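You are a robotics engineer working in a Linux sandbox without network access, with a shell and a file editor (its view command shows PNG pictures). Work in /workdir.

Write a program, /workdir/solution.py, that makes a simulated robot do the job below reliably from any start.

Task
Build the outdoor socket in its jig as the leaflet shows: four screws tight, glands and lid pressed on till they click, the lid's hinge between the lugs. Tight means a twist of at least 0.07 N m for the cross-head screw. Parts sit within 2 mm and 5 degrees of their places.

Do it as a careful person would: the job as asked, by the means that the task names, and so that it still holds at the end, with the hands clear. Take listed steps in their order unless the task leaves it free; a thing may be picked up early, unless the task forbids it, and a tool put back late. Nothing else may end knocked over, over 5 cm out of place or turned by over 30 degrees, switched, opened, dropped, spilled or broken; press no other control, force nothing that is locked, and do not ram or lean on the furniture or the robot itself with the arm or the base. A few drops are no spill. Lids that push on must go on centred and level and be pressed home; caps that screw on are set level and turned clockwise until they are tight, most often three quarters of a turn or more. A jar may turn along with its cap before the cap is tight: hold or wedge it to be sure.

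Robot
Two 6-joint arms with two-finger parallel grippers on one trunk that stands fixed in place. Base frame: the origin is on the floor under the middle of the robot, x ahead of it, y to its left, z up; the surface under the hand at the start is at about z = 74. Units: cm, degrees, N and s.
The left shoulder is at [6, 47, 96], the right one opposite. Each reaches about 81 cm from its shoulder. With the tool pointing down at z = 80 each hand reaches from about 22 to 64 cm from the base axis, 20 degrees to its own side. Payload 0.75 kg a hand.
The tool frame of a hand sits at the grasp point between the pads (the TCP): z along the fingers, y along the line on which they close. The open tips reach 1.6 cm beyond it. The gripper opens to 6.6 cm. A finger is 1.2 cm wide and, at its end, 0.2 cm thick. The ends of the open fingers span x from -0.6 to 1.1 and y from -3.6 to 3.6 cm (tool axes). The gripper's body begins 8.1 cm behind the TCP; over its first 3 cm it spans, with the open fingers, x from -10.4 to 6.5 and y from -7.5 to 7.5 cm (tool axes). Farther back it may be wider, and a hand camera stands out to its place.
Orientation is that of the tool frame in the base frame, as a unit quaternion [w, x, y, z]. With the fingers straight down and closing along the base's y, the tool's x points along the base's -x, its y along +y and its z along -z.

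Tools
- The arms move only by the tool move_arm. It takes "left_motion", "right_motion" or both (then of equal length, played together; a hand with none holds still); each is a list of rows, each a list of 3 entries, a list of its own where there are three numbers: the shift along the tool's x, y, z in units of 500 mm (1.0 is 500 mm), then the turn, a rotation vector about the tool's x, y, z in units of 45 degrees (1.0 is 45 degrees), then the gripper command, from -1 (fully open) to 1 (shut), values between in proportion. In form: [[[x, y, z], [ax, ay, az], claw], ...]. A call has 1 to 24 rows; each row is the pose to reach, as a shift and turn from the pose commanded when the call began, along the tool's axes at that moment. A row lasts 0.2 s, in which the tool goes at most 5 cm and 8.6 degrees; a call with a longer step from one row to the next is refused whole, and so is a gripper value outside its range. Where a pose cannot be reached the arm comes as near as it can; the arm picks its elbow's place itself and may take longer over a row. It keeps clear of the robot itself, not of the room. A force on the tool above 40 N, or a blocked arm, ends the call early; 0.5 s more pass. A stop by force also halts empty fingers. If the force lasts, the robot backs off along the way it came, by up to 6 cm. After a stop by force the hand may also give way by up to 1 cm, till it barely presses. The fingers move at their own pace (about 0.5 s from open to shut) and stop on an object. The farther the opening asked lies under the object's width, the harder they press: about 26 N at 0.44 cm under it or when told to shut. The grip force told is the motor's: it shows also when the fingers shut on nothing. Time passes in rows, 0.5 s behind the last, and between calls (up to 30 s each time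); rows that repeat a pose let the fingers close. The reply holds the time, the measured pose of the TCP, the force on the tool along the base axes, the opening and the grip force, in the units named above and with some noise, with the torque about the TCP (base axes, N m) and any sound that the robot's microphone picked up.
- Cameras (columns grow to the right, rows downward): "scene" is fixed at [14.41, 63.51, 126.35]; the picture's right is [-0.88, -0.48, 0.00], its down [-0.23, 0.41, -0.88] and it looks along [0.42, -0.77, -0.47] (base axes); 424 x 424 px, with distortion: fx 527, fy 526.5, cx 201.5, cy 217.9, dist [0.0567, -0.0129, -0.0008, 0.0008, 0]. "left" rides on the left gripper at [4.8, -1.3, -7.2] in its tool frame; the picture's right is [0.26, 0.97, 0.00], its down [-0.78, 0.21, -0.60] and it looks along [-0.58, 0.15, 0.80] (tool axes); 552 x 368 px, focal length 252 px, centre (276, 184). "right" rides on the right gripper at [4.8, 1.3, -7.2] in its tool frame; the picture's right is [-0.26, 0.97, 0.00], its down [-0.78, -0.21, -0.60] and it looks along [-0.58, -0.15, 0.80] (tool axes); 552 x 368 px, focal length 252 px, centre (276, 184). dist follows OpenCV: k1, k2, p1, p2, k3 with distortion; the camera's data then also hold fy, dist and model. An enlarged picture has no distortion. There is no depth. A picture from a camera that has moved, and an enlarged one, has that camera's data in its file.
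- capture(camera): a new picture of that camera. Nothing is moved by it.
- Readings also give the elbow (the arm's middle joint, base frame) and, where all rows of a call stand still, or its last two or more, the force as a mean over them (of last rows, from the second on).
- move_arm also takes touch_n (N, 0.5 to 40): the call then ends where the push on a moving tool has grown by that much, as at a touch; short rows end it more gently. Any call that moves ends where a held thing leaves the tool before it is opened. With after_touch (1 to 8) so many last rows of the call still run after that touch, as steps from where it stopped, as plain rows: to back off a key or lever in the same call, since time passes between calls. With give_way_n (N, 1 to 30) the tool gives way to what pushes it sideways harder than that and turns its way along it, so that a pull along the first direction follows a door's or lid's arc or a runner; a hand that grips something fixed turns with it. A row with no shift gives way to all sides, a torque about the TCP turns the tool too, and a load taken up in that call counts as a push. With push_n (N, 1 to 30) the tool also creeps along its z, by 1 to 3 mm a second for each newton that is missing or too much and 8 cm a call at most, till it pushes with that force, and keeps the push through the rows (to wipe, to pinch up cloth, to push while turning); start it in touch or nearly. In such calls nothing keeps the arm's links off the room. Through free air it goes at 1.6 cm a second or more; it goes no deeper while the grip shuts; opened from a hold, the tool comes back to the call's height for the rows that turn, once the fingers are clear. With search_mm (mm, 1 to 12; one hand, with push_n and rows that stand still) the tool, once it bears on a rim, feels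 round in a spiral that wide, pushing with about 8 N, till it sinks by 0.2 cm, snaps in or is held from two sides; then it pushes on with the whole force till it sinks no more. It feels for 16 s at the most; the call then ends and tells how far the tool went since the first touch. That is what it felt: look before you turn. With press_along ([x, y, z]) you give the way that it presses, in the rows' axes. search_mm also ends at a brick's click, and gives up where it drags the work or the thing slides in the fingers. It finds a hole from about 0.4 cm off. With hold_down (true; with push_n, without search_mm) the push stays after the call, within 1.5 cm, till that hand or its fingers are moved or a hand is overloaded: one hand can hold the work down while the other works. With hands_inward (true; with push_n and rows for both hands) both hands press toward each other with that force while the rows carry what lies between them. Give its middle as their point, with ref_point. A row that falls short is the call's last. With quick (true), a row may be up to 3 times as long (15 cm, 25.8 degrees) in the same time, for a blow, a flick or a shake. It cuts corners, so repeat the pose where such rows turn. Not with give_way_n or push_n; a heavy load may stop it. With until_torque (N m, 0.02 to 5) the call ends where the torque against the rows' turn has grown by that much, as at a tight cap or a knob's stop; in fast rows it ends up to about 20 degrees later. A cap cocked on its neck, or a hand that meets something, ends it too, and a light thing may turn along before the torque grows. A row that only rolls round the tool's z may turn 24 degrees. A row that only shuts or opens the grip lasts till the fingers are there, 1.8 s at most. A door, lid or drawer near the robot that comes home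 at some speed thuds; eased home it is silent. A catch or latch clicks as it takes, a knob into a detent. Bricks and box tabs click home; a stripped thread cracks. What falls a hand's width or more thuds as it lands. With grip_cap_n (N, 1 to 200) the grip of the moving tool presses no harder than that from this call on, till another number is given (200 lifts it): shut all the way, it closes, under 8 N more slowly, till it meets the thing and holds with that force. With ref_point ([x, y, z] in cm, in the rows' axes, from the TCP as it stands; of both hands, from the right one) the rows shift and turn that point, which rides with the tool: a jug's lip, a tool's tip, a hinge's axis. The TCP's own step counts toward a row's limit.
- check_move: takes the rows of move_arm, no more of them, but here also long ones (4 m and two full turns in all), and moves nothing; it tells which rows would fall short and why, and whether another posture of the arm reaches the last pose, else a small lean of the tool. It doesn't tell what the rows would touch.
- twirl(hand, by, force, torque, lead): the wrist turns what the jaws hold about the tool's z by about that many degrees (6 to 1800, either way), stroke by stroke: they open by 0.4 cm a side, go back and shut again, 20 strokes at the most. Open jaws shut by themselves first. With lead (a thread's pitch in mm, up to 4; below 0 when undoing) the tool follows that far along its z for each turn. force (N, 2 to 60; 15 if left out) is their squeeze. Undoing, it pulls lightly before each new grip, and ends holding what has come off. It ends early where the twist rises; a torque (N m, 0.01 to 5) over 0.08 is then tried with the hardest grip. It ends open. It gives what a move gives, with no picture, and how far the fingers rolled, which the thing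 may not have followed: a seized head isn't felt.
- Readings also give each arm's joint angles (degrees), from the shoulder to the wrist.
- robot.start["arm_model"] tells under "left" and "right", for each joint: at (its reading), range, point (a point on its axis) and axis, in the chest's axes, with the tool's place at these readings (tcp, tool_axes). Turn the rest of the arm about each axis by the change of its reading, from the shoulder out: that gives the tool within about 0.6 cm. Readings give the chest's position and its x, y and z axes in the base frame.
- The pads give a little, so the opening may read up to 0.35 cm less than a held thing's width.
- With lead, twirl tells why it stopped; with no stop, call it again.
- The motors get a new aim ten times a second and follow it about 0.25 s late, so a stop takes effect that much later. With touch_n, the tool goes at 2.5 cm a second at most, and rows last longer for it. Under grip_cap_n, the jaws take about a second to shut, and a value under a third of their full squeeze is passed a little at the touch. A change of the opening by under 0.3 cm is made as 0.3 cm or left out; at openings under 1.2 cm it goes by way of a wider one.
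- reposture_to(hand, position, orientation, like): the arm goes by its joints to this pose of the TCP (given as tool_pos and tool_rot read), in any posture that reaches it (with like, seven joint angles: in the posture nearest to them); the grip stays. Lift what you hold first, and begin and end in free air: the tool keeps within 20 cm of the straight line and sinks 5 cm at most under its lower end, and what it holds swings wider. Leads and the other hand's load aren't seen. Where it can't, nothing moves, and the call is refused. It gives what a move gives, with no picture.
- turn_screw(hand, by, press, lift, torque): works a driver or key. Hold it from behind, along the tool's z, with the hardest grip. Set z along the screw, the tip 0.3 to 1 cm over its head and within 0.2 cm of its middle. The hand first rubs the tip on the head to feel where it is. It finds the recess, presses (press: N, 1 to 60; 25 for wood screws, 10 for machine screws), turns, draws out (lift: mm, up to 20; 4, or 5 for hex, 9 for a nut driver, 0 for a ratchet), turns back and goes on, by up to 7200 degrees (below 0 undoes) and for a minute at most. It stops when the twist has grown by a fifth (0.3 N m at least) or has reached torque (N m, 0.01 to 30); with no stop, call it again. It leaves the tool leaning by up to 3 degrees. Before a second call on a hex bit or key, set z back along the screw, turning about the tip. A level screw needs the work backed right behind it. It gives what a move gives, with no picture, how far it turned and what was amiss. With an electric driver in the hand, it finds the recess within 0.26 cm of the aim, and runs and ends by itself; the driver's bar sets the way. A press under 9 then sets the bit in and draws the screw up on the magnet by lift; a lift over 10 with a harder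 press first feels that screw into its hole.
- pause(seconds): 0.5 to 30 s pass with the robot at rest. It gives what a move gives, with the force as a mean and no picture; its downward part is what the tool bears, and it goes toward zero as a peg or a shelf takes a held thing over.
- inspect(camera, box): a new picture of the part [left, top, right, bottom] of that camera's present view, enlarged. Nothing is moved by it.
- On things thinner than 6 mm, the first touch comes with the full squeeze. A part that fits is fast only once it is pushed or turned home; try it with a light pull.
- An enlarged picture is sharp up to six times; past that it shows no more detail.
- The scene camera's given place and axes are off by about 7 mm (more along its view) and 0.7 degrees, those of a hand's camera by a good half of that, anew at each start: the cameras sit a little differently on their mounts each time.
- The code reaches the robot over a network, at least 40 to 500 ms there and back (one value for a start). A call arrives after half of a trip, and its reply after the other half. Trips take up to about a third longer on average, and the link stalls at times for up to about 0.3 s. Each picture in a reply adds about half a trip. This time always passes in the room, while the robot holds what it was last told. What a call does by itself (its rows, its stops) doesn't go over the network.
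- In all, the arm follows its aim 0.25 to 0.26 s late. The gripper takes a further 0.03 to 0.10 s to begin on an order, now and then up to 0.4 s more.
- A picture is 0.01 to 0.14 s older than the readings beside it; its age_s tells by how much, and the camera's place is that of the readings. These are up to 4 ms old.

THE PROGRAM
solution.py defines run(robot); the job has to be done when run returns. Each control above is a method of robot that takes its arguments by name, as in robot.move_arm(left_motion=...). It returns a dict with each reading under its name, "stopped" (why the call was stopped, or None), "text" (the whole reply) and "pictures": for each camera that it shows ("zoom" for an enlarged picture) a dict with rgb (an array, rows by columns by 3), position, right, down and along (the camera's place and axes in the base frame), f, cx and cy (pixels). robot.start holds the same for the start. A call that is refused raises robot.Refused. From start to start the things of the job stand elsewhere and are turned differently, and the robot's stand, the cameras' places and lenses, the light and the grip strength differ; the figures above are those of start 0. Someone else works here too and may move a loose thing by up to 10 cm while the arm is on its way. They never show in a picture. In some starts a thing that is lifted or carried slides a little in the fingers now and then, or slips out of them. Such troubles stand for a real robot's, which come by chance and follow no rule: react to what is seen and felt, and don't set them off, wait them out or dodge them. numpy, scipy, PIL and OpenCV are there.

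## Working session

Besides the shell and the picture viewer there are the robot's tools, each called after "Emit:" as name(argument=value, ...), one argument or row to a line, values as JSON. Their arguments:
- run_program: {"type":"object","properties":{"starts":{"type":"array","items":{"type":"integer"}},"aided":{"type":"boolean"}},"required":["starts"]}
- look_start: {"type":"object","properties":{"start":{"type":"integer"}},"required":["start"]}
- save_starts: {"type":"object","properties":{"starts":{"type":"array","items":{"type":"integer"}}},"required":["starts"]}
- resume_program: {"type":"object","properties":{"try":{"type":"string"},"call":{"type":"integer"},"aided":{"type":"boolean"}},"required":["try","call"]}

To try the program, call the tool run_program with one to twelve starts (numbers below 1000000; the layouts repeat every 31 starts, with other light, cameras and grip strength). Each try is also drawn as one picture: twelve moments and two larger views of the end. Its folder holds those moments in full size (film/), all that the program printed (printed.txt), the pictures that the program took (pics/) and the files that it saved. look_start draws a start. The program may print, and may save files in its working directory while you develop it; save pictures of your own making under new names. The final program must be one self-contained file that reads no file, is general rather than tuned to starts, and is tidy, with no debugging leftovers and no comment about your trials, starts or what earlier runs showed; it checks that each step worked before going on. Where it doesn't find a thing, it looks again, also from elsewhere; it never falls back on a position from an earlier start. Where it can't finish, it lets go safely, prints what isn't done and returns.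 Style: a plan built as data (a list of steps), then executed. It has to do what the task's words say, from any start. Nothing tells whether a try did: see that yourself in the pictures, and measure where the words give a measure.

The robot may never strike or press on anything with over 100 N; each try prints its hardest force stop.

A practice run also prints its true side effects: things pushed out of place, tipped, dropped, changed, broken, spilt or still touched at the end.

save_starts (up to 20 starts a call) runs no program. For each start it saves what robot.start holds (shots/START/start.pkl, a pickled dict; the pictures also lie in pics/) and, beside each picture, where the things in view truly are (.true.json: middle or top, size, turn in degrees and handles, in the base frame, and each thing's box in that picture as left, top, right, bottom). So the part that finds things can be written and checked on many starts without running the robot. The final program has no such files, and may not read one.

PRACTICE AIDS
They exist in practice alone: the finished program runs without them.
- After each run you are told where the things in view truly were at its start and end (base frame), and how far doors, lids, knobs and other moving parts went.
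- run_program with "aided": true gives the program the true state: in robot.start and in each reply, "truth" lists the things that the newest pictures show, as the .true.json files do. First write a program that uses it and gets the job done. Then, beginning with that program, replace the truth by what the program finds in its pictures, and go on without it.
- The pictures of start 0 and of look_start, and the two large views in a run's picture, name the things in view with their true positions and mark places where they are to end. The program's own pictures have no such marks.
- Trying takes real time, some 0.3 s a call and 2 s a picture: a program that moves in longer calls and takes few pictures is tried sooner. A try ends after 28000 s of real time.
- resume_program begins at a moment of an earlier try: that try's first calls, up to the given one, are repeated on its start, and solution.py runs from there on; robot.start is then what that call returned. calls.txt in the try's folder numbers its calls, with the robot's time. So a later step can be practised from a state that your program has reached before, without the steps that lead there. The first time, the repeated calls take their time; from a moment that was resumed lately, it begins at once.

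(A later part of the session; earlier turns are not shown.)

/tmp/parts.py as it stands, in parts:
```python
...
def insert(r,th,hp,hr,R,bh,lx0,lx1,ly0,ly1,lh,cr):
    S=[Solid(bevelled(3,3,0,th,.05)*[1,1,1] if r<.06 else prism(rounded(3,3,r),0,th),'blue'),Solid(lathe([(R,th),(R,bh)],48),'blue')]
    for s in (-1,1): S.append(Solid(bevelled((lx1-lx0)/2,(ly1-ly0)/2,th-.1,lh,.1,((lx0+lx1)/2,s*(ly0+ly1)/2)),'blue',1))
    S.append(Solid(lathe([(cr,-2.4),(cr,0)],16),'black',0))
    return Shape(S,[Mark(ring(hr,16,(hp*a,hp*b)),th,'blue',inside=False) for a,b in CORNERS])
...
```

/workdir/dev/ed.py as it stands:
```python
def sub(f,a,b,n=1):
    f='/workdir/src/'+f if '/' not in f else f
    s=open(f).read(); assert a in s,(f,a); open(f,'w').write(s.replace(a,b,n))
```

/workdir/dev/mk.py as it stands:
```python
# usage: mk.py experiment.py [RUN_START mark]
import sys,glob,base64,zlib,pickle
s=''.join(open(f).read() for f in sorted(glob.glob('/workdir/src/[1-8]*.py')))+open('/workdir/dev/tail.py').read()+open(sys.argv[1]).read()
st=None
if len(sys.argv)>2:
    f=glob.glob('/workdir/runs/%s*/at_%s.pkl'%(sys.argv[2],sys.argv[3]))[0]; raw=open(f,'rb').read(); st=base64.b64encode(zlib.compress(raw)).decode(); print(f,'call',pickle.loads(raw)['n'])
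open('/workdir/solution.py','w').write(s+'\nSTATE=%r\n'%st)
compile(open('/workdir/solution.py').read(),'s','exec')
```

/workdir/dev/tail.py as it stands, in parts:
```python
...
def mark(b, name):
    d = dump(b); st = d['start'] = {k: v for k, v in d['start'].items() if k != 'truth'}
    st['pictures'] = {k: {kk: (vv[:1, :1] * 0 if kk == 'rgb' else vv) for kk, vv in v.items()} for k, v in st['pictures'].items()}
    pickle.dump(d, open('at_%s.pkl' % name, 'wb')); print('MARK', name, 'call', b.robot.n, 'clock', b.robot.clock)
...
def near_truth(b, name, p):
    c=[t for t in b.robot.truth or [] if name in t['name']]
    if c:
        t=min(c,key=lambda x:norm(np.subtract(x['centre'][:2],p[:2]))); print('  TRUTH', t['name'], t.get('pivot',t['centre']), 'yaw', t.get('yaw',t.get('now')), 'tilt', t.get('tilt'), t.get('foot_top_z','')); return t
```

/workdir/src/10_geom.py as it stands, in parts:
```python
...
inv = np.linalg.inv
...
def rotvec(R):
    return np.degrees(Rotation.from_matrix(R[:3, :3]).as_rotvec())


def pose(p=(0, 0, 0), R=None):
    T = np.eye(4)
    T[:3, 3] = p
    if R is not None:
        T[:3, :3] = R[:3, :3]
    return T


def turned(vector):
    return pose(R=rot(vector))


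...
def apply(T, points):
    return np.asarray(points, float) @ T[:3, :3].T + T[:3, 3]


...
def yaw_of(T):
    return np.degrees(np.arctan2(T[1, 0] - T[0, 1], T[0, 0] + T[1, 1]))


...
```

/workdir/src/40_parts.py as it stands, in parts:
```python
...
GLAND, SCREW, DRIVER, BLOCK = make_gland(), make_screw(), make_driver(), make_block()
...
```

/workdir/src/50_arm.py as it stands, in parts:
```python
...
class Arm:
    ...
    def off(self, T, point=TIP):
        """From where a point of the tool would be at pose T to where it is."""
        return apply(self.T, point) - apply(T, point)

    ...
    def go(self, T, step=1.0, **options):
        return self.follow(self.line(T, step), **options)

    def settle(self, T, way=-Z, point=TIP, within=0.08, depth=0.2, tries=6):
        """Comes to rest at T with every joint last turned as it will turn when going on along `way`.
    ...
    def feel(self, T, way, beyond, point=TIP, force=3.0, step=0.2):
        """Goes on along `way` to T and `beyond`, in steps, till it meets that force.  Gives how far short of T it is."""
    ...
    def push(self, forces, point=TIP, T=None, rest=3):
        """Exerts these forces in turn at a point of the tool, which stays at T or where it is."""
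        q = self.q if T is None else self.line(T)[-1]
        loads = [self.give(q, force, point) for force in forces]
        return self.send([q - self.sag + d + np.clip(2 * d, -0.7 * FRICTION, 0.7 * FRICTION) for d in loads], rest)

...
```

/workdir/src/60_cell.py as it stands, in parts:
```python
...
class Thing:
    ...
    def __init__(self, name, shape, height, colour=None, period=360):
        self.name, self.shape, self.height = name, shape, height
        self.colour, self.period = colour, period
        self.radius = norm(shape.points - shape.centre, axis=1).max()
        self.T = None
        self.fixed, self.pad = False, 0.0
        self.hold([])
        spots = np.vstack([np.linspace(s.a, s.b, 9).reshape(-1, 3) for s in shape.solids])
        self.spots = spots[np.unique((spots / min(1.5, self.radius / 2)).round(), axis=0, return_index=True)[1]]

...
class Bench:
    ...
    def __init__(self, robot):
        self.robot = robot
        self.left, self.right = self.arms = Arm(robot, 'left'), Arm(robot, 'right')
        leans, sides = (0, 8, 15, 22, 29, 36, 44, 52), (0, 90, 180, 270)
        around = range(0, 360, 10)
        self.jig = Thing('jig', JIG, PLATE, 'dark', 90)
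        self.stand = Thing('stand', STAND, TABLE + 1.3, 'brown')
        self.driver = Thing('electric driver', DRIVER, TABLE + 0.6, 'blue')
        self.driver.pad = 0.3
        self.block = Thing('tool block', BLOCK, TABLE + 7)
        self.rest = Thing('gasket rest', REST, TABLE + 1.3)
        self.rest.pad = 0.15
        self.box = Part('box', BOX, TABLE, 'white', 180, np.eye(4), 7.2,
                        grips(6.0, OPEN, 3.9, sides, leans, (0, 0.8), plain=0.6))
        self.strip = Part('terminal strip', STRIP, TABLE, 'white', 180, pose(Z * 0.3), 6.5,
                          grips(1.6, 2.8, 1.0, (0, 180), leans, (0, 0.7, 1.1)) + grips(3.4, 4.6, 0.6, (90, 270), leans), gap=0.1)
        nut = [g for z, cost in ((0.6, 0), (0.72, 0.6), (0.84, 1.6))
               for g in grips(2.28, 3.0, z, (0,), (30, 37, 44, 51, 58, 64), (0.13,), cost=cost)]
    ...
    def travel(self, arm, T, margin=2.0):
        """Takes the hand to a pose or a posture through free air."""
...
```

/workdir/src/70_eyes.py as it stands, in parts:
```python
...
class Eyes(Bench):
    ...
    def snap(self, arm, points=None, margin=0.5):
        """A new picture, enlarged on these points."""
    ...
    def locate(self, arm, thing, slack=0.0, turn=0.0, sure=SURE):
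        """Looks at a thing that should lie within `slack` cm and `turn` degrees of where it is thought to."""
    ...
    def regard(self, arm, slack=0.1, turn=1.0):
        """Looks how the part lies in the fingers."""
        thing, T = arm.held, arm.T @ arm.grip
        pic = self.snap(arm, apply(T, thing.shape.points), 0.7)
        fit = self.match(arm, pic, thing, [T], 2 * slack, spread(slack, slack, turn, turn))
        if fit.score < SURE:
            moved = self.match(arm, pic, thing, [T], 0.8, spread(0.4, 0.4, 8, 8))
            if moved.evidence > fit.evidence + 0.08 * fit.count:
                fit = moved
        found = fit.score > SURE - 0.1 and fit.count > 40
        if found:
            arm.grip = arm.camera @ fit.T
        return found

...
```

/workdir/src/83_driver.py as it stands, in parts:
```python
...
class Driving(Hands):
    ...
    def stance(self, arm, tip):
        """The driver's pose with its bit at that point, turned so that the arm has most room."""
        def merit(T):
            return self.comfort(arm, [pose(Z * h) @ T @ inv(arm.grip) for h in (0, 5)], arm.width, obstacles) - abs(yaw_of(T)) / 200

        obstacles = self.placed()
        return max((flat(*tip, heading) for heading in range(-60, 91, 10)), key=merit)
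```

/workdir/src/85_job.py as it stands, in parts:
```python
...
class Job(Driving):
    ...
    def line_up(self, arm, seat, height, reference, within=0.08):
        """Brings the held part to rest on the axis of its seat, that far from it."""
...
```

View /tmp/a.png

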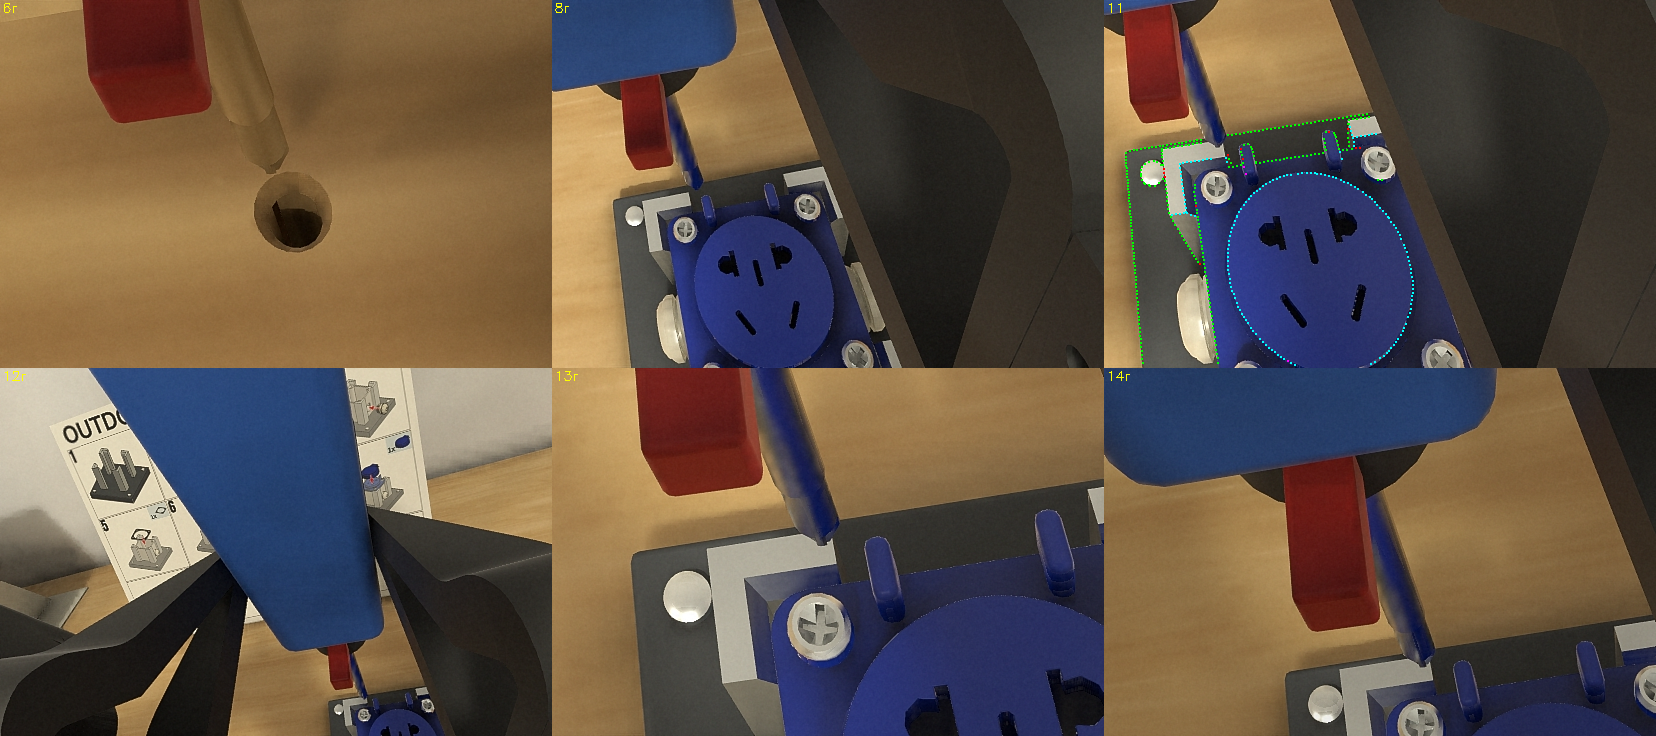

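```bash
cd /workdir && export OMP_NUM_THREADS=1 OPENBLAS_NUM_THREADS=1 && cat > /tmp/ed1.py <<'EOF'
import sys; sys.path.insert(0,'/workdir/dev')
from ed import sub
sub('60_cell.py','''        self.fixed, self.pad = False, 0.0
''','''        self.fixed, self.pad, self.focus = False, 0.0, shape.points
''')
sub('60_cell.py','''        self.driver.pad = 0.3
''','''        self.driver.pad, self.driver.focus = 0.3, DRIVER.points[DRIVER.points[:, 2] < 12]
''')
sub('70_eyes.py','''apply(T, thing.shape.points), 0.7)''','''apply(T, thing.focus), 0.7)''')
EOF
python3 /tmp/ed1.py
cat > dev/e15.py <<'EOF'
def experiment(b):
    arm=b.right
    b.regard(arm,0.3,2); b.regard(arm)
    for s in b.screws:
        D=b.stance(arm,s.T[:3,3]); print('stance',yaw_of(D))
        b.travel(arm,pose(Z*2.5)@D@inv(arm.grip)); print(arm.q)
        b.locate(arm,b.jig,sure=0.45); b.regard(arm); b.locate(arm,s,0.2); print('head',apply(inv(b.jig.T),s.T[:3,3]))
        near_truth(b,'head screw',s.T[:3,3])
        D=pose(s.T[:3,3],D)
        T,point=b.line_up(arm,D,0.3,b.jig,0.05)
        def pics():
            b.snap(arm,apply(arm.T@arm.grip,[[0,0,0]]),1.2); near_truth(b,'shaft',s.T[:3,3]); near_truth(b,'head screw',s.T[:3,3]); print('   off',arm.off(D@inv(arm.grip),point),'F',arm.force)
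        pics(); mark(b,'lined'+s.name[-1])
        T=D@inv(arm.grip)
        arm.feel(T,-Z,0.5,point,force=2.5,step=0.2); pics()
        for k in range(7):
            z=arm.off(T,point)[2]
            arm.push([-Z*12*k for k in ((0.5,0.75,1) if k==0 else (1,))],point,pose(Z*z)@T,rest=3); pics()
        arm.push([-Z*f for f in (6,0)],point); pics()
        arm.go(pose(Z*2)@arm.T,step=0.3,rest=2); pics(); mark(b,'driven'+s.name[-1])
        if s is b.screws[1]: break
EOF
python3 dev/mk.py dev/e15.py 042 driver
```

```text
/workdir/runs/042_start18/at_driver.pkl call 589
```

Emit:
resume_program(
  try="042_start18",
  call=589,
  aided=true,
)

```text
start 18: the program ran to its end; ended at 1094 s after 90 calls; force stops 0; side effects: os rack power is still touched; picture: runs/043_start18/film.png
truly, at the start (base frame, cm): large socket box middle [41.2, 9.0, 76.5], turned 131.0 degrees; terminal strip middle [38.4, -3.5, 74.7], turned 76.0 degrees; large gasket middle [44.5, 32.6, 75.4], turned -95.0 degrees; large socket insert middle [36.5, -11.1, 76.2], turned 169.0 degrees; large cable gland middle [45.9, -25.0, 75.5], turned 96.0 degrees; large cable gland middle [46.6, -32.2, 75.5], turned 96.0 degrees; cross-head screw middle [41.6, -23.6, 75.2], turned 96.0 degrees; cross-head screw middle [41.9, -27.2, 75.2], turned 96.0 degrees; large socket lid middle [46.6, 22.0, 74.6], turned 105.0 degrees; electric cross screwdriver middle [60.5, -20.8, 89.9], turned -88.0 degrees; way bar (green end pushed in: it drives in; red: o middle [60.0, -20.8, 84.8], slid to 0.5 (shut -0.5, open 0.5); screw stand middle [44.3, -28.9, 74.6], turned -84.0 degrees; cross screwdriver middle [60.8, -29.1, 84.1], turned -88.0 degrees; electric cross screwdriver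 shaft middle [60.5, -20.8, 79.5], turned to -0.0 degrees (shut 0.0, open 360.0); tool block middle [60.7, -25.0, 77.5], turned -88.0 degrees; gasket rest middle [44.5, 32.6, 74.6], turned -95.0 degrees
truly, at the end (base frame, cm): large socket box middle [50.4, -5.0, 78.0], turned 90.0 degrees; large gasket middle [50.3, -5.0, 80.6], turned 180.0 degrees; large socket insert middle [50.5, -5.0, 80.0], turned -90.0 degrees; large cable gland middle [50.4, -1.8, 77.4], turned 180.0 degrees; large cable gland middle [50.4, -8.3, 77.4], turned -1.0 degrees; cross-head screw middle [52.7, -2.7, 80.5], turned -4.0 degrees; cross-head screw middle [52.6, -7.3, 80.6], turned -30.0 degrees; cross-head screw middle [48.1, -2.7, 80.9], turned 82.0 degrees; cross-head screw middle [48.1, -7.3, 80.9], turned 125.0 degrees; large socket lid middle [46.6, 22.0, 74.6], turned 105.0 degrees; electric cross screwdriver middle [52.8, -6.9, 96.6], turned -90.0 degrees; way bar (green end pushed in: it drives in; red: o middle [52.2, -7.0, 91.5], slid to 0.5 (shut -0.5, open 0.5); electric cross screwdriver shaft middle [52.7, -7.2, 86.2], turned to -4715.7 degrees (shut 0.0, open 360.0); cross screwdriver middle [60.8, -29.1, 84.1], turned -87.0 degrees; tool block middle [60.5, -25.0, 77.5], turned -87.0 degrees; screw stand middle [44.6, -28.5, 74.6], turned -85.0 degrees
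truly, parts that move: way bar (green end pushed in: it drives in; red: o slides from -5 (shut) to 5 (open) mm: 5 at the start, 5 to 5 on the way, 5 at the end; electric cross screwdriver shaft turns from 0 (shut) to 360 (open) degrees: -0 at the start, -4715.7 to -0 on the way, -4715.7 at the end
55 clock 1067.9
   feel left 0.29 short 0.15 [ 0.01 -0.26  0.15] [-0.4 -0.8 -0.3]
   feel left 0.09 short 0.07 [ 0.07 -0.26  0.07] [-0.4 -0.5 -0. ]
   feel left -0.11 short -0.10 [ 0.08 -0.2  -0.1 ] [ 0.3 -0.3  0.1]
   feel left -0.31 short -0.13 [ 0.14 -0.14 -0.13] [ 0.4 -0.2  0.9]
   feel left -0.51 short -0.13 [ 0.22 -0.12 -0.13] [-0.3 -0.5  2.2]
  TRUTH electric cross screwdriver shaft [52.9, -7.5, 81.8] yaw -2350.5 tilt None 
  TRUTH cross-head screw [52.7, -7.3, 80.8] yaw 151.0 tilt 0 [79.8, 81.8]
   off [ 0.22 -0.12 -0.13] F [-0.51 -0.12  0.19]
  TRUTH electric cross screwdriver shaft [52.9, -7.4, 81.7] yaw -3062.1 tilt None 
  TRUTH cross-head screw [52.7, -7.3, 80.7] yaw 159.0 tilt 0 [79.7, 81.7]
   off [-0.14  0.18 -0.27] F [ 0.22  0.29 10.42]
  TRUTH electric cross screwdriver shaft [53.0, -7.3, 81.5] yaw -4121.3 tilt None 
  TRUTH cross-head screw [52.7, -7.3, 80.5] yaw -180.0 tilt 0 [79.5, 81.5]
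   off [-0.16  0.22 -0.53] F [-0.2   0.11 10.1 ]
  TRUTH electric cross screwdriver shaft [52.7, -7.3, 81.1] yaw -4603.3 tilt None 
  TRUTH cross-head screw [52.7, -7.3, 80.4] yaw 82.0 tilt 0 [79.4, 81.4]
   off [-0.17 -0.07 -0.93] F [0.23 0.41 9.1 ]
  [668]  heard: click
  TRUTH electric cross screwdriver shaft [52.6, -7.3, 81.1] yaw -4715.7 tilt None 
  TRUTH cross-head screw [52.6, -7.3, 80.4] yaw -30.0 tilt 0 [79.4, 81.4]
   off [-0.02 -0.12 -0.92] F [-0.56 -0.33 11.23]
  TRUTH electric cross screwdriver shaft [52.6, -7.3, 81.1] yaw -4715.7 tilt None 
  TRUTH cross-head screw [52.6, -7.3, 80.4] yaw -30.0 tilt 0 [79.4, 81.4]
   off [-0.05 -0.11 -0.92] F [-0.21 -0.29 10.97]
  TRUTH electric cross screwdriver shaft [52.6, -7.3, 81.1] yaw -4715.7 tilt None 
  TRUTH cross-head screw [52.6, -7.3, 80.4] yaw -30.0 tilt 0 [79.4, 81.4]
   off [-0.02 -0.11 -0.9 ] F [-0.67 -0.39 11.79]
  TRUTH electric cross screwdriver shaft [52.6, -7.3, 81.1] yaw -4715.7 tilt None 
  TRUTH cross-head screw [52.6, -7.3, 80.4] yaw -30.0 tilt 0 [79.4, 81.4]
   off [-0.03 -0.1  -0.9 ] F [-1.   -1.07 11.92]
  TRUTH electric cross screwdriver shaft [52.6, -7.3, 81.1] yaw -4715.7 tilt None 
  TRUTH cross-head screw [52.6, -7.3, 80.4] yaw -30.0 tilt 0 [79.4, 81.4]
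   off [-0.04 -0.13 -0.86] F [-1.56 -2.17 -1.97]
  TRUTH electric cross screwdriver shaft [52.6, -7.3, 81.3] yaw -4715.7 tilt None 
  TRUTH cross-head screw [52.6, -7.3, 80.5] yaw -30.0 tilt 1 [79.5, 81.6]
   off [-0.38 -0.13 -0.7 ] F [  2.18   2.44 -11.32]
MARK driven2 call 679 clock 1093.6
MARK end call 679 clock 1093.6
```

```bash
cd /workdir && export OMP_NUM_THREADS=1 OPENBLAS_NUM_THREADS=1 && head -75 runs/043*/printed.txt | cut -c1-170
```

```text
  [590 p1] r sees electric driver 0.82 n481 reach 0.6 d [0.25 0.07 0.02] [ 0.4 -0.8  0.1]
  [591 p2] r sees electric driver 0.80 n494 reach 0.2 d [ 0.    0.01 -0.  ] [ 0. -0.  0.]
stance 0.0
[ 60.36 -37.59  61.17 -92.35  59.94 -66.96]
  [594 p3] r sees jig 0.83 n634 reach 3.0 d [0.07 0.83 0.4 ] [ 0.1 -1.3  2.4]
  [595 p4] r sees electric driver 0.90 n483 reach 0.2 d [ 0.03  0.01 -0.  ] [ 0.  -0.1  0.1]
  [596 p5] r sees screw 1 0.58 n97 reach 0.4 d [-0.04 -0.07 -0.01] [ 0. -0. -0.]
head [2.25 2.22 6.39]
  TRUTH cross-head screw [52.7, -2.7, 80.8] yaw 166.0 tilt 0 [79.8, 81.8]
  [597 p6] r sees electric driver 0.90 n480 reach 0.2 d [ 0. -0. -0.] [-0. -0. -0.]
  [598 p7] r sees jig 0.89 n838 reach 0.2 d [ 0.   -0.03 -0.02] [-0.  0.  0.]
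  line up [ 0.36 -0.84  1.61] [-0.1  0.7 -2.6]
[603] settle (array([0.  , 0.03, 0.05]), array([-0.18, -0.07, -0.03]))
  [604 p8] r sees electric driver 0.89 n494 reach 0.2 d [0.02 0.01 0.02] [ 0.1 -0.1 -0.1]
  [605 p9] r sees jig 0.90 n642 reach 0.4 d [-0.13  0.08  0.03] [0.1 0.2 0.1]
  line up [ 0.15 -0.08  0.05] [-0.2 -0.4 -0.2]
[607] settle (array([0.04, 0.05, 0.12]), array([-0.09,  0.13, -0.17]))
  [608 p10] r sees electric driver 0.89 n494 reach 0.2 d [-0.03 -0.01 -0.01] [-0.1  0.2  0. ]
  [609 p11] r sees jig 0.89 n694 reach 0.2 d [-0.02 -0.04 -0.02] [-0.   0.1 -0.1]
  line up [-0.02  0.05  0.14] [-0.1  0.2 -0. ]
  TRUTH electric cross screwdriver shaft [52.6, -2.8, 82.3] yaw 0.0 tilt None 
  TRUTH cross-head screw [52.7, -2.7, 80.8] yaw 166.0 tilt 0 [79.8, 81.8]
   off [-0.02  0.05  0.44] F [-0.3   0.27 -2.  ]
MARK lined1 call 610 clock 1012.2
   feel left 0.24 short 0.26 [-0.03 -0.05  0.26] [0.4 0.5 0.1]
   feel left 0.04 short 0.07 [-0.04 -0.08  0.07] [ 0.5 -0.1  0.3]
   feel left -0.16 short -0.13 [-0.04 -0.08 -0.13] [-0.2 -0.6 -0. ]
   feel left -0.36 short -0.20 [ 0.01 -0.03 -0.2 ] [ 0.6 -0.   0.4]
   feel left -0.56 short -0.27 [ 0.02  0.03 -0.27] [-0.5  0.5  1.1]
  TRUTH electric cross screwdriver shaft [52.7, -2.8, 81.6] yaw 0.0 tilt None 
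  TRUTH cross-head screw [52.7, -2.8, 80.8] yaw 166.0 tilt 0 [79.8, 81.8]
   off [ 0.02  0.03 -0.27] F [-0.82  0.8  -0.91]
  TRUTH electric cross screwdriver shaft [52.7, -2.8, 81.4] yaw -409.4 tilt None 
  TRUTH cross-head screw [52.7, -2.8, 80.7] yaw 127.0 tilt 0 [79.7, 81.7]
   off [-0.01  0.01 -0.45] F [ 0.4  -0.76  9.33]
  TRUTH electric cross screwdriver shaft [52.7, -2.8, 81.2] yaw -1428.1 tilt None 
  TRUTH cross-head screw [52.7, -2.8, 80.5] yaw -172.0 tilt 0 [79.5, 81.5]
   off [-0.04 -0.02 -0.64] F [ 0.43 -0.55  9.96]
  TRUTH electric cross screwdriver shaft [52.7, -2.8, 81.1] yaw -2252.1 tilt None 
  TRUTH cross-head screw [52.7, -2.8, 80.4] yaw 93.0 tilt 0 [79.4, 81.4]
   off [-0.07 -0.02 -0.78] F [0.45 0.48 9.62]
  [623]  heard: click
  TRUTH electric cross screwdriver shaft [52.7, -2.8, 81.1] yaw -2350.6 tilt None 
  TRUTH cross-head screw [52.7, -2.8, 80.4] yaw -4.0 tilt 0 [79.4, 81.4]
   off [-0.03 -0.07 -0.79] F [ 0.35  0.14 10.53]
  TRUTH electric cross screwdriver shaft [52.7, -2.8, 81.1] yaw -2350.6 tilt None 
  TRUTH cross-head screw [52.7, -2.8, 80.4] yaw -4.0 tilt 0 [79.4, 81.4]
   off [-0.05 -0.06 -0.8 ] F [-0.06  1.11 11.35]
  TRUTH electric cross screwdriver shaft [52.7, -2.8, 81.1] yaw -2350.6 tilt None 
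  TRUTH cross-head screw [52.7, -2.8, 80.4] yaw -4.0 tilt 0 [79.4, 81.4]
   off [-0.03 -0.06 -0.8 ] F [ 0.25  0.83 11.61]
  TRUTH electric cross screwdriver shaft [52.7, -2.8, 81.1] yaw -2350.6 tilt None 
  TRUTH cross-head screw [52.7, -2.8, 80.4] yaw -4.0 tilt 0 [79.4, 81.4]
   off [-0.03 -0.04 -0.8 ] F [ 0.78  0.6  11.33]
  TRUTH electric cross screwdriver shaft [52.7, -2.8, 81.1] yaw -2350.6 tilt None 
  TRUTH cross-head screw [52.7, -2.8, 80.4] yaw -4.0 tilt 0 [79.4, 81.4]
   off [-0.04 -0.05 -0.78] F [-0.92 -1.91 -2.35]
  TRUTH electric cross screwdriver shaft [52.6, -2.8, 81.3] yaw -2350.6 tilt None 
  TRUTH cross-head screw [52.7, -2.8, 80.6] yaw -4.0 tilt 1 [79.6, 81.6]
   off [-0.43 -0.07 -0.53] F [  1.89   1.33 -11.37]
MARK driven1 call 634 clock 1037.8
stance 0.0
[ 58.13 -46.24  75.02 -99.01  56.09 -59.72]
  [637 p23] r sees jig 0.87 n1063 reach 1.1 d [-0.02 -0.    0.04] [-0.5  0.1 -0. ]
  [638 p24] r sees electric driver 0.91 n487 reach 0.2 d [0.53 0.11 0.06] [ 0.4 -2.   0.7]
  [639 p25] r sees screw 2 0.67 n94 reach 0.4 d [-0.02 -0.01 -0.01] [ 0. -0.  0.]
head [ 2.27 -2.3   6.39]
  TRUTH cross-head screw [52.7, -7.3, 80.8] yaw 151.0 tilt 0 [79.8, 81.8]
  [640 p26] r sees electric driver 0.90 n501 reach 0.2 d [ 0.08  0.02 -0.02] [ 0.1 -0.3  0. ]
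  [641 p27] r sees jig 0.88 n1236 reach 0.2 d [-0.    0.02 -0.02] [ 0. -0.  0.]
  line up [0.76 0.19 2.91] [ 1.  -2.8  1.1]
[647] settle (array([ 0.09, -0.13, -0.01]), array([-0.02, -0.1 , -0.05]))
  [648 p28] r sees electric driver 0.88 n494 reach 0.2 d [ 0.02  0.02 -0.  ] [ 0.1 -0.1  0. ]
  [649 p29] r sees jig 0.84 n1298 reach 0.4 d [ 0.05 -0.03  0.01] [ 0.1 -0.1  0.1]
  line up [ 0.09 -0.08 -0.02] [-0.  -0.1 -0.1]
```

```bash
cd /workdir && export OMP_NUM_THREADS=1 OPENBLAS_NUM_THREADS=1
cat > dev/e15.py <<'EOF'
def experiment(b):
    arm=b.right
    b.regard(arm,0.3,2); b.regard(arm)
    for s,back in zip(b.screws,(3,5,2,4)):
        D=b.stance(arm,s.T[:3,3]); print('stance',yaw_of(D))
        b.travel(arm,pose(Z*2.0)@D@inv(arm.grip)); print(arm.q)
        b.locate(arm,b.jig,sure=0.45); b.locate(arm,s,0.2); print('head',apply(inv(b.jig.T),s.T[:3,3]))
        D=pose(s.T[:3,3],D)
        T,point=b.line_up(arm,D,0.6,b.jig,0.15)
        def pics():
            b.snap(arm,apply(arm.T@arm.grip,[[0,0,0]]),1.2); near_truth(b,'shaft',s.T[:3,3]); near_truth(b,'head screw',s.T[:3,3]); print('   off',arm.off(D@inv(arm.grip),point),rotvec(arm.T@arm.grip@inv(D)),'F',arm.force)
        T=D@inv(arm.grip)
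        arm.settle(pose(-Z*0.1)@T,point=point,within=0.08,depth=0.15); pics()
        arm.heard=''
        for k in range(12):
            z=arm.off(T,point)[2]
            arm.push([-Z*12*k for k in ((0.2,0.4,0.6,0.8,1) if k==0 else (1,))],point,pose(Z*z)@T,rest=10); print('   off',arm.off(D@inv(arm.grip),point),'F',arm.force)
            if 'click' in arm.heard: break
        pics(); mark(b,'tight'+s.name[-1])
        arm.push([-Z*f for f in (6,2)],point); pics()
        here=arm.T@arm.grip@turned(Z*back)@inv(arm.grip)
        arm.go(here,step=0.3,rest=2); pics()
        for h in (0.3,0.6,1.0):
            arm.go(pose(Z*h)@here,step=0.15,rest=2); pics()
        mark(b,'driven'+s.name[-1])
EOF
python3 dev/mk.py dev/e15.py 042 driver
```

```text
/workdir/runs/042_start18/at_driver.pkl call 589
```

Emit:
resume_program(
  try="042_start18",
  call=589,
  aided=true,
)

```text
start 18: the program ran to its end; ended at 1129 s after 107 calls; force stops 0; side effects: os rack power is still touched; picture: runs/044_start18/film.png
truly, at the start (base frame, cm): large socket box middle [41.2, 9.0, 76.5], turned 131.0 degrees; terminal strip middle [38.4, -3.5, 74.7], turned 76.0 degrees; large gasket middle [44.5, 32.6, 75.4], turned -95.0 degrees; large socket insert middle [36.5, -11.1, 76.2], turned 169.0 degrees; large cable gland middle [45.9, -25.0, 75.5], turned 96.0 degrees; large cable gland middle [46.6, -32.2, 75.5], turned 96.0 degrees; cross-head screw middle [41.6, -23.6, 75.2], turned 96.0 degrees; cross-head screw middle [41.9, -27.2, 75.2], turned 96.0 degrees; large socket lid middle [46.6, 22.0, 74.6], turned 105.0 degrees; electric cross screwdriver middle [60.5, -20.8, 89.9], turned -88.0 degrees; way bar (green end pushed in: it drives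 in; red: o middle [60.0, -20.8, 84.8], slid to 0.5 (shut -0.5, open 0.5); screw stand middle [44.3, -28.9, 74.6], turned -84.0 degrees; cross screwdriver middle [60.8, -29.1, 84.1], turned -88.0 degrees; electric cross screwdriver shaft middle [60.5, -20.8, 79.5], turned to -0.0 degrees (shut 0.0, open 360.0); tool block middle [60.7, -25.0, 77.5], turned -88.0 degrees; gasket rest middle [44.5, 32.6, 74.6], turned -95.0 degrees
truly, at the end (base frame, cm): large socket box middle [50.4, -5.0, 77.9], turned 90.0 degrees; large gasket middle [50.4, -5.0, 80.5], turned 180.0 degrees; large socket insert middle [50.6, -5.0, 79.9], turned -90.0 degrees; large cable gland middle [50.4, -1.7, 77.3], turned 180.0 degrees; large cable gland middle [50.4, -8.3, 77.3], turned 0.0 degrees; cross-head screw middle [52.7, -2.7, 80.4], turned -15.0 degrees; cross-head screw middle [52.7, -7.3, 80.4], turned -30.0 degrees; cross-head screw middle [48.1, -2.7, 80.4], turned -91.0 degrees; cross-head screw middle [48.1, -7.3, 80.4], turned -58.0 degrees; large socket lid middle [46.6, 22.0, 74.6], turned 105.0 degrees; electric cross screwdriver middle [48.1, -7.1, 97.4], turned -86.0 degrees; way bar (green end pushed in: it drives in; red: o middle [47.6, -7.1, 92.4], slid to 0.5 (shut -0.5, open 0.5); electric cross screwdriver shaft middle [48.1, -7.1, 87.0], turned to -9515.0 degrees (shut 0.0, open 360.0); cross screwdriver middle [60.8, -29.1, 84.1], turned -87.0 degrees; tool block middle [60.5, -25.0, 77.5], turned -87.0 degrees; screw stand middle [44.6, -28.5, 74.6], turned -85.0 degrees
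truly, parts that move: way bar (green end pushed in: it drives in; red: o slides from -5 (shut) to 5 (open) mm: 5 at the start, 5 to 5 on the way, 5 at the end; electric cross screwdriver shaft turns from 0 (shut) to 360 (open) degrees: -0 at the start, -9515.1 to -0 on the way, -9515 at the end
ch 0.4 d [-0.05 -0.04 -0.02] [-0. -0.  0.]
head [-2.34 -2.33  6.38]
  [675 p44] r sees electric driver 0.90 n492 reach 0.2 d [ 0.03  0.03 -0.  ] [ 0.1 -0.2  0.1]
  [676 p45] r sees jig 0.69 n1308 reach 0.2 d [-0.01  0.02 -0.01] [ 0. -0. -0.]
  line up [ 0.13 -0.08  1.42] [ 0.1 -0.1 -0.2]
[678] settle (array([-0.06,  0.05,  0.07]), array([-0.25, -0.05,  0.06]))
  [679 p46] r sees electric driver 0.90 n496 reach 0.2 d [0.01 0.   0.  ] [ 0.  -0.  -0.1]
  [680 p47] r sees jig 0.70 n1215 reach 0.3 d [-0.02  0.02  0.01] [0.1 0.1 0. ]
  line up [-0.02 -0.03  0.07] [-0.3 -0.2 -0.1]
[681] settle (array([-0.  , -0.02,  0.  ]), array([-0.13,  0.01,  0.08]))
  TRUTH electric cross screwdriver shaft [48.0, -7.4, 81.7] yaw -7116.9 tilt None 
  TRUTH cross-head screw [48.1, -7.3, 80.8] yaw 125.0 tilt 0 [79.8, 81.8]
   off [-0.   -0.05 -0.1 ] [-0.13  0.01  0.08] F [-0.07  0.35 -2.09]
   off [-0.08 -0.03 -0.48] F [1.11 0.5  8.52]
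   off [-0.12 -0.03 -0.77] F [0.5  0.47 9.38]
  [685]  heard: click
   off [-0.1  -0.01 -0.79] F [-1.01 -0.56 11.44]
  TRUTH electric cross screwdriver shaft [48.1, -7.3, 81.1] yaw -9515.1 tilt None 
  TRUTH cross-head screw [48.1, -7.3, 80.4] yaw -59.0 tilt 0 [79.4, 81.4]
   off [-0.1  -0.01 -0.79] [-0.46  0.1  -0.05] F [-1.01 -0.56 11.44]
MARK tight4 call 686 clock 1117.7
  TRUTH electric cross screwdriver shaft [48.1, -7.3, 81.1] yaw -9515.1 tilt None 
  TRUTH cross-head screw [48.1, -7.3, 80.4] yaw -59.0 tilt 0 [79.4, 81.4]
   off [-0.1  -0.   -0.78] [-0.54  0.02  0.04] F [-1.83 -1.91  2.64]
  TRUTH electric cross screwdriver shaft [48.2, -7.3, 81.1] yaw -9515.0 tilt None 
  TRUTH cross-head screw [48.2, -7.3, 80.4] yaw -58.0 tilt 0 [79.4, 81.4]
   off [-0.05  0.01 -0.8 ] [-0.69  0.16  3.88] F [-0.06  1.76 -3.21]
  TRUTH electric cross screwdriver shaft [48.1, -7.3, 81.2] yaw -9515.0 tilt None 
  TRUTH cross-head screw [48.1, -7.3, 80.4] yaw -58.0 tilt 0 [79.4, 81.4]
   off [-0.08 -0.03 -0.66] [-0.66  0.09  4.21] F [ 1.42  2.79 -4.85]
  TRUTH electric cross screwdriver shaft [48.2, -7.0, 81.8] yaw -9515.0 tilt None 
  TRUTH cross-head screw [48.1, -7.3, 80.4] yaw -58.0 tilt 0 [79.4, 81.4]
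   off [-0.03  0.22 -0.1 ] [-0.02 -0.18  4.14] F [ 0.38  0.73 -4.82]
  TRUTH electric cross screwdriver shaft [48.1, -7.0, 82.1] yaw -9515.0 tilt None 
  TRUTH cross-head screw [48.1, -7.3, 80.4] yaw -58.0 tilt 0 [79.4, 81.4]
   off [-0.1   0.23  0.22] [-0.09 -0.01  4.23] F [ 0.47  0.24 -5.08]
MARK driven4 call 696 clock 1129.0
MARK end call 696 clock 1129.0
```

```bash
cd /workdir && grep -v "sees" runs/044*/printed.txt | sed 's/TRUTH electric cross screwdriver//; s/TRUTH cross-head//; s/tilt None//' | awk '/shaft/{printf "%s",$0; next} / screw \[/{printf "%s",$0; next} {print}' | cut -c1-220
```

```text
stance 0.0
[ 60.39 -36.98  61.03 -92.32  60.17 -66.8 ]
head [2.25 2.23 6.39]
  line up [ 0.35 -0.89  0.76] [-0.4  0.8 -2.7]
[599] settle (array([-0.04, -0.06,  0.04]), array([-0.24,  0.13,  0.19]))
  line up [-0.01 -0.18  0.07] [-0.3 -0.2 -0.1]
[603] settle (array([ 0.03, -0.02, -0.03]), array([-0.13,  0.07,  0.08]))
   shaft [52.7, -2.8, 81.7] yaw 0.0     screw [52.7, -2.7, 80.8] yaw 166.0 tilt 0 [79.8, 81.8]   off [ 0.01 -0.05 -0.13] [-0.13  0.07  0.08] F [-0.19  1.06 -1.72]
   off [-0.1   0.02 -0.52] F [1.65 1.81 8.6 ]
   off [-0.15 -0.04 -0.77] F [1.33 1.35 9.26]
  [607]  heard: click
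   off [-0.08 -0.08 -0.77] F [ 0.1  -2.08 11.25]
   shaft [52.7, -2.8, 81.1] yaw -2362.1     screw [52.7, -2.8, 80.4] yaw -16.0 tilt 0 [79.4, 81.4]   off [-0.08 -0.08 -0.77] [-0.36  0.    0.19] F [ 0.1  -2.08 11.25]
MARK tight1 call 608 clock 1013.4
   shaft [52.7, -2.8, 81.1] yaw -2362.1     screw [52.7, -2.8, 80.4] yaw -16.0 tilt 0 [79.4, 81.4]   off [-0.08 -0.09 -0.76] [-0.43 -0.09  0.28] F [-0.02 -0.2   2.1 ]
   shaft [52.7, -2.8, 81.1] yaw -2362.1     screw [52.7, -2.8, 80.4] yaw -16.0 tilt 0 [79.4, 81.4]   off [-0.12 -0.04 -0.8 ] [-0.53 -0.14  3.3 ] F [ 1.21  3.2  -2.39]
   shaft [52.7, -2.8, 81.1] yaw -2362.0     screw [52.7, -2.8, 80.4] yaw -16.0 tilt 0 [79.4, 81.4]   off [-0.13 -0.06 -0.78] [-0.35  0.11  3.45] F [ 1.22  1.89 -4.22]
   shaft [52.7, -2.7, 81.6] yaw -2362.0     screw [52.7, -2.8, 80.4] yaw -16.0 tilt 0 [79.4, 81.4]   off [-0.13 -0.03 -0.29] [-0.35 -0.05  3.45] F [ 0.95  0.68 -4.8 ]
   shaft [52.7, -2.8, 81.8] yaw -2362.0     screw [52.7, -2.8, 80.4] yaw -16.0 tilt 0 [79.4, 81.4]   off [-0.18 -0.08 -0.03] [-0.74  0.12  3.57] F [ 0.23  0.04 -5.02]
MARK driven1 call 618 clock 1024.8
stance 0.0
[ 58.   -45.61  75.65 -99.29  56.26 -58.69]
head [ 2.23 -2.33  6.38]
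  line up [ 0.17 -0.11  1.68] [ 0.4 -0.2  0.3]
[625] settle (array([-0.05,  0.01,  0.09]), array([ 0.14, -0.06,  0.05]))
  line up [-0.06  0.06  0.04] [0.1 0.  0.1]
[628] settle (array([ 0.02, -0.03,  0.14]), array([ 0.1 ,  0.17, -0.07]))
   shaft [52.6, -7.3, 81.9] yaw -2362.0     screw [52.6, -7.3, 80.8] yaw 150.0 tilt 0 [79.8, 81.8]   off [-0.02  0.    0.04] [ 0.1   0.17 -0.07] F [ 0.31  0.26 -1.92]
   off [-0.13 -0.02 -0.54] F [1.4  1.36 6.82]
   off [-0.2  -0.03 -0.79] F [0.72 0.03 9.39]
  [632]  heard: click, click
   off [-0.13 -0.03 -0.8 ] F [-0.27 -1.12 11.38]
   shaft [52.6, -7.3, 81.1] yaw -4716.5     screw [52.6, -7.3, 80.4] yaw -31.0 tilt 0 [79.4, 81.4]   off [-0.13 -0.03 -0.8 ] [-0.44  0.18  0.23] F [-0.27 -1.12 11.38]
MARK tight2 call 633 clock 1046.0
   shaft [52.6, -7.3, 81.1] yaw -4716.5     screw [52.6, -7.3, 80.4] yaw -31.0 tilt 0 [79.4, 81.4]   off [-0.14 -0.04 -0.8 ] [-0.65  0.19  0.5 ] F [-0.83 -1.03  2.37]
   shaft [52.7, -7.3, 81.1] yaw -4716.5     screw [52.7, -7.3, 80.4] yaw -30.0 tilt 0 [79.4, 81.4]   off [-0.08  0.04 -0.85] [-0.93  0.09  5.58] F [-0.04  1.38 -2.18]
   shaft [52.6, -7.3, 81.2] yaw -4716.5     screw [52.6, -7.3, 80.4] yaw -30.0 tilt 0 [79.4, 81.4]   off [-0.17 -0.02 -0.81] [-0.74  0.57  5.72] F [ 2.05  2.9  -4.97]
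   shaft [52.6, -7.1, 81.8] yaw -4716.5     screw [52.6, -7.3, 80.4] yaw -30.0 tilt 0 [79.4, 81.4]   off [-0.14  0.17 -0.14] [-0.36  0.08  5.6 ] F [ 0.27 -0.17 -5.07]
   shaft [52.5, -7.1, 82.1] yaw -4716.5     screw [52.6, -7.3, 80.4] yaw -30.0 tilt 0 [79.4, 81.4]   off [-0.24  0.19  0.12] [-0.33  0.49  5.76] F [ 1.04  1.79 -5.02]
MARK driven2 call 643 clock 1057.7
stance 0.0
[ 65.79 -42.18  69.03 -93.14  62.59 -63.37]
head [-2.3   2.27  6.39]
  line up [-0.13  0.33  1.69] [ 0.2 -0.2  0.7]
[652] settle (array([0.1 , 0.02, 0.  ]), array([-0.17, -0.04, -0.04]))
  line up [ 0.06 -0.05  0.02] [-0.2 -0.  -0. ]
[655] settle (array([ 0.05, -0.07,  0.07]), array([ 0.16, -0.05, -0.13]))
   shaft [48.2, -2.8, 81.8] yaw -4716.5     screw [48.1, -2.7, 80.8] yaw 82.0 tilt 0 [79.8, 81.8]   off [ 0.06 -0.03 -0.03] [ 0.16 -0.05 -0.13] F [-0.4  -0.49 -2.48]
   off [-0.06  0.06 -0.48] F [1.14 0.26 7.92]
   off [-0.1  -0.   -0.81] F [0.11 0.13 9.69]
  [659]  heard: click
   off [-0.02 -0.04 -0.81] F [-0.53 -2.02 11.55]
   shaft [48.1, -2.7, 81.1] yaw -7117.1     screw [48.1, -2.7, 80.4] yaw -92.0 tilt 0 [79.4, 81.4]   off [-0.02 -0.04 -0.81] [-0.14  0.12  0.06] F [-0.53 -2.02 11.55]
MARK tight3 call 660 clock 1083.8
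   shaft [48.1, -2.7, 81.1] yaw -7117.1     screw [48.1, -2.7, 80.4] yaw -92.0 tilt 0 [79.4, 81.4]   off [-0.02 -0.06 -0.78] [-0.23  0.12 -0.01] F [-0.51 -2.04  0.73]
   shaft [48.1, -2.7, 81.1] yaw -7117.1     screw [48.1, -2.7, 80.4] yaw -92.0 tilt 0 [79.4, 81.4]   off [-0.06 -0.03 -0.82] [-0.49  0.16  2.13] F [ 1.73  2.95 -3.67]
   shaft [48.1, -2.8, 81.2] yaw -7116.9     screw [48.1, -2.8, 80.4] yaw -91.0 tilt 0 [79.4, 81.4]   off [-0.13 -0.1  -0.74] [-0.4   0.24  2.21] F [ 1.56  3.89 -4.7 ]
   shaft [48.1, -2.6, 81.7] yaw -7116.9     screw [48.1, -2.8, 80.4] yaw -91.0 tilt 0 [79.4, 81.4]   off [-0.05  0.08 -0.21] [0.08 0.07 2.16] F [ 0.24  0.57 -4.99]
   shaft [48.2, -2.6, 82.1] yaw -7116.9     screw [48.1, -2.8, 80.4] yaw -91.0 tilt 0 [79.4, 81.4]   off [0.01 0.1  0.17] [-0.01 -0.02  2.08] F [ 0.    0.8  -5.11]
MARK driven3 call 670 clock 1094.6
stance 0.0
[ 63.1  -48.62  81.28 -96.79  61.46 -57.07]
head [-2.34 -2.33  6.38]
  line up [ 0.13 -0.08  1.42] [ 0.1 -0.1 -0.2]
[678] settle (array([-0.06,  0.05,  0.07]), array([-0.25, -0.05,  0.06]))
  line up [-0.02 -0.03  0.07] [-0.3 -0.2 -0.1]
[681] settle (array([-0.  , -0.02,  0.  ]), array([-0.13,  0.01,  0.08]))
   shaft [48.0, -7.4, 81.7] yaw -7116.9     screw [48.1, -7.3, 80.8] yaw 125.0 tilt 0 [79.8, 81.8]   off [-0.   -0.05 -0.1 ] [-0.13  0.01  0.08] F [-0.07  0.35 -2.09]
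   off [-0.08 -0.03 -0.48] F [1.11 0.5  8.52]
   off [-0.12 -0.03 -0.77] F [0.5  0.47 9.38]
  [685]  heard: click
   off [-0.1  -0.01 -0.79] F [-1.01 -0.56 11.44]
   shaft [48.1, -7.3, 81.1] yaw -9515.1     screw [48.1, -7.3, 80.4] yaw -59.0 tilt 0 [79.4, 81.4]   off [-0.1  -0.01 -0.79] [-0.46  0.1  -0.05] F [-1.01 -0.56 11.44]
MARK tight4 call 686 clock 1117.7
   shaft [48.1, -7.3, 81.1] yaw -9515.1     screw [48.1, -7.3, 80.4] yaw -59.0 tilt 0 [79.4, 81.4]   off [-0.1  -0.   -0.78] [-0.54  0.02  0.04] F [-1.83 -1.91  2.64]
   shaft [48.2, -7.3, 81.1] yaw -9515.0     screw [48.2, -7.3, 80.4] yaw -58.0 tilt 0 [79.4, 81.4]   off [-0.05  0.01 -0.8 ] [-0.69  0.16  3.88] F [-0.06  1.76 -3.21]
   shaft [48.1, -7.3, 81.2] yaw -9515.0     screw [48.1, -7.3, 80.4] yaw -58.0 tilt 0 [79.4, 81.4]   off [-0.08 -0.03 -0.66] [-0.66  0.09  4.21] F [ 1.42  2.79 -4.85]
   shaft [48.2, -7.0, 81.8] yaw -9515.0     screw [48.1, -7.3, 80.4] yaw -58.0 tilt 0 [79.4, 81.4]   off [-0.03  0.22 -0.1 ] [-0.02 -0.18  4.14] F [ 0.38  0.73 -4.82]
   shaft [48.1, -7.0, 82.1] yaw -9515.0     screw [48.1, -7.3, 80.4] yaw -58.0 tilt 0 [79.4, 81.4]   off [-0.1   0.23  0.22] [-0.09 -0.01  4.23] F [ 0.47  0.24 -5.08]
MARK driven4 call 696 clock 1129.0
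MARK end call 696 clock 1129.0
```

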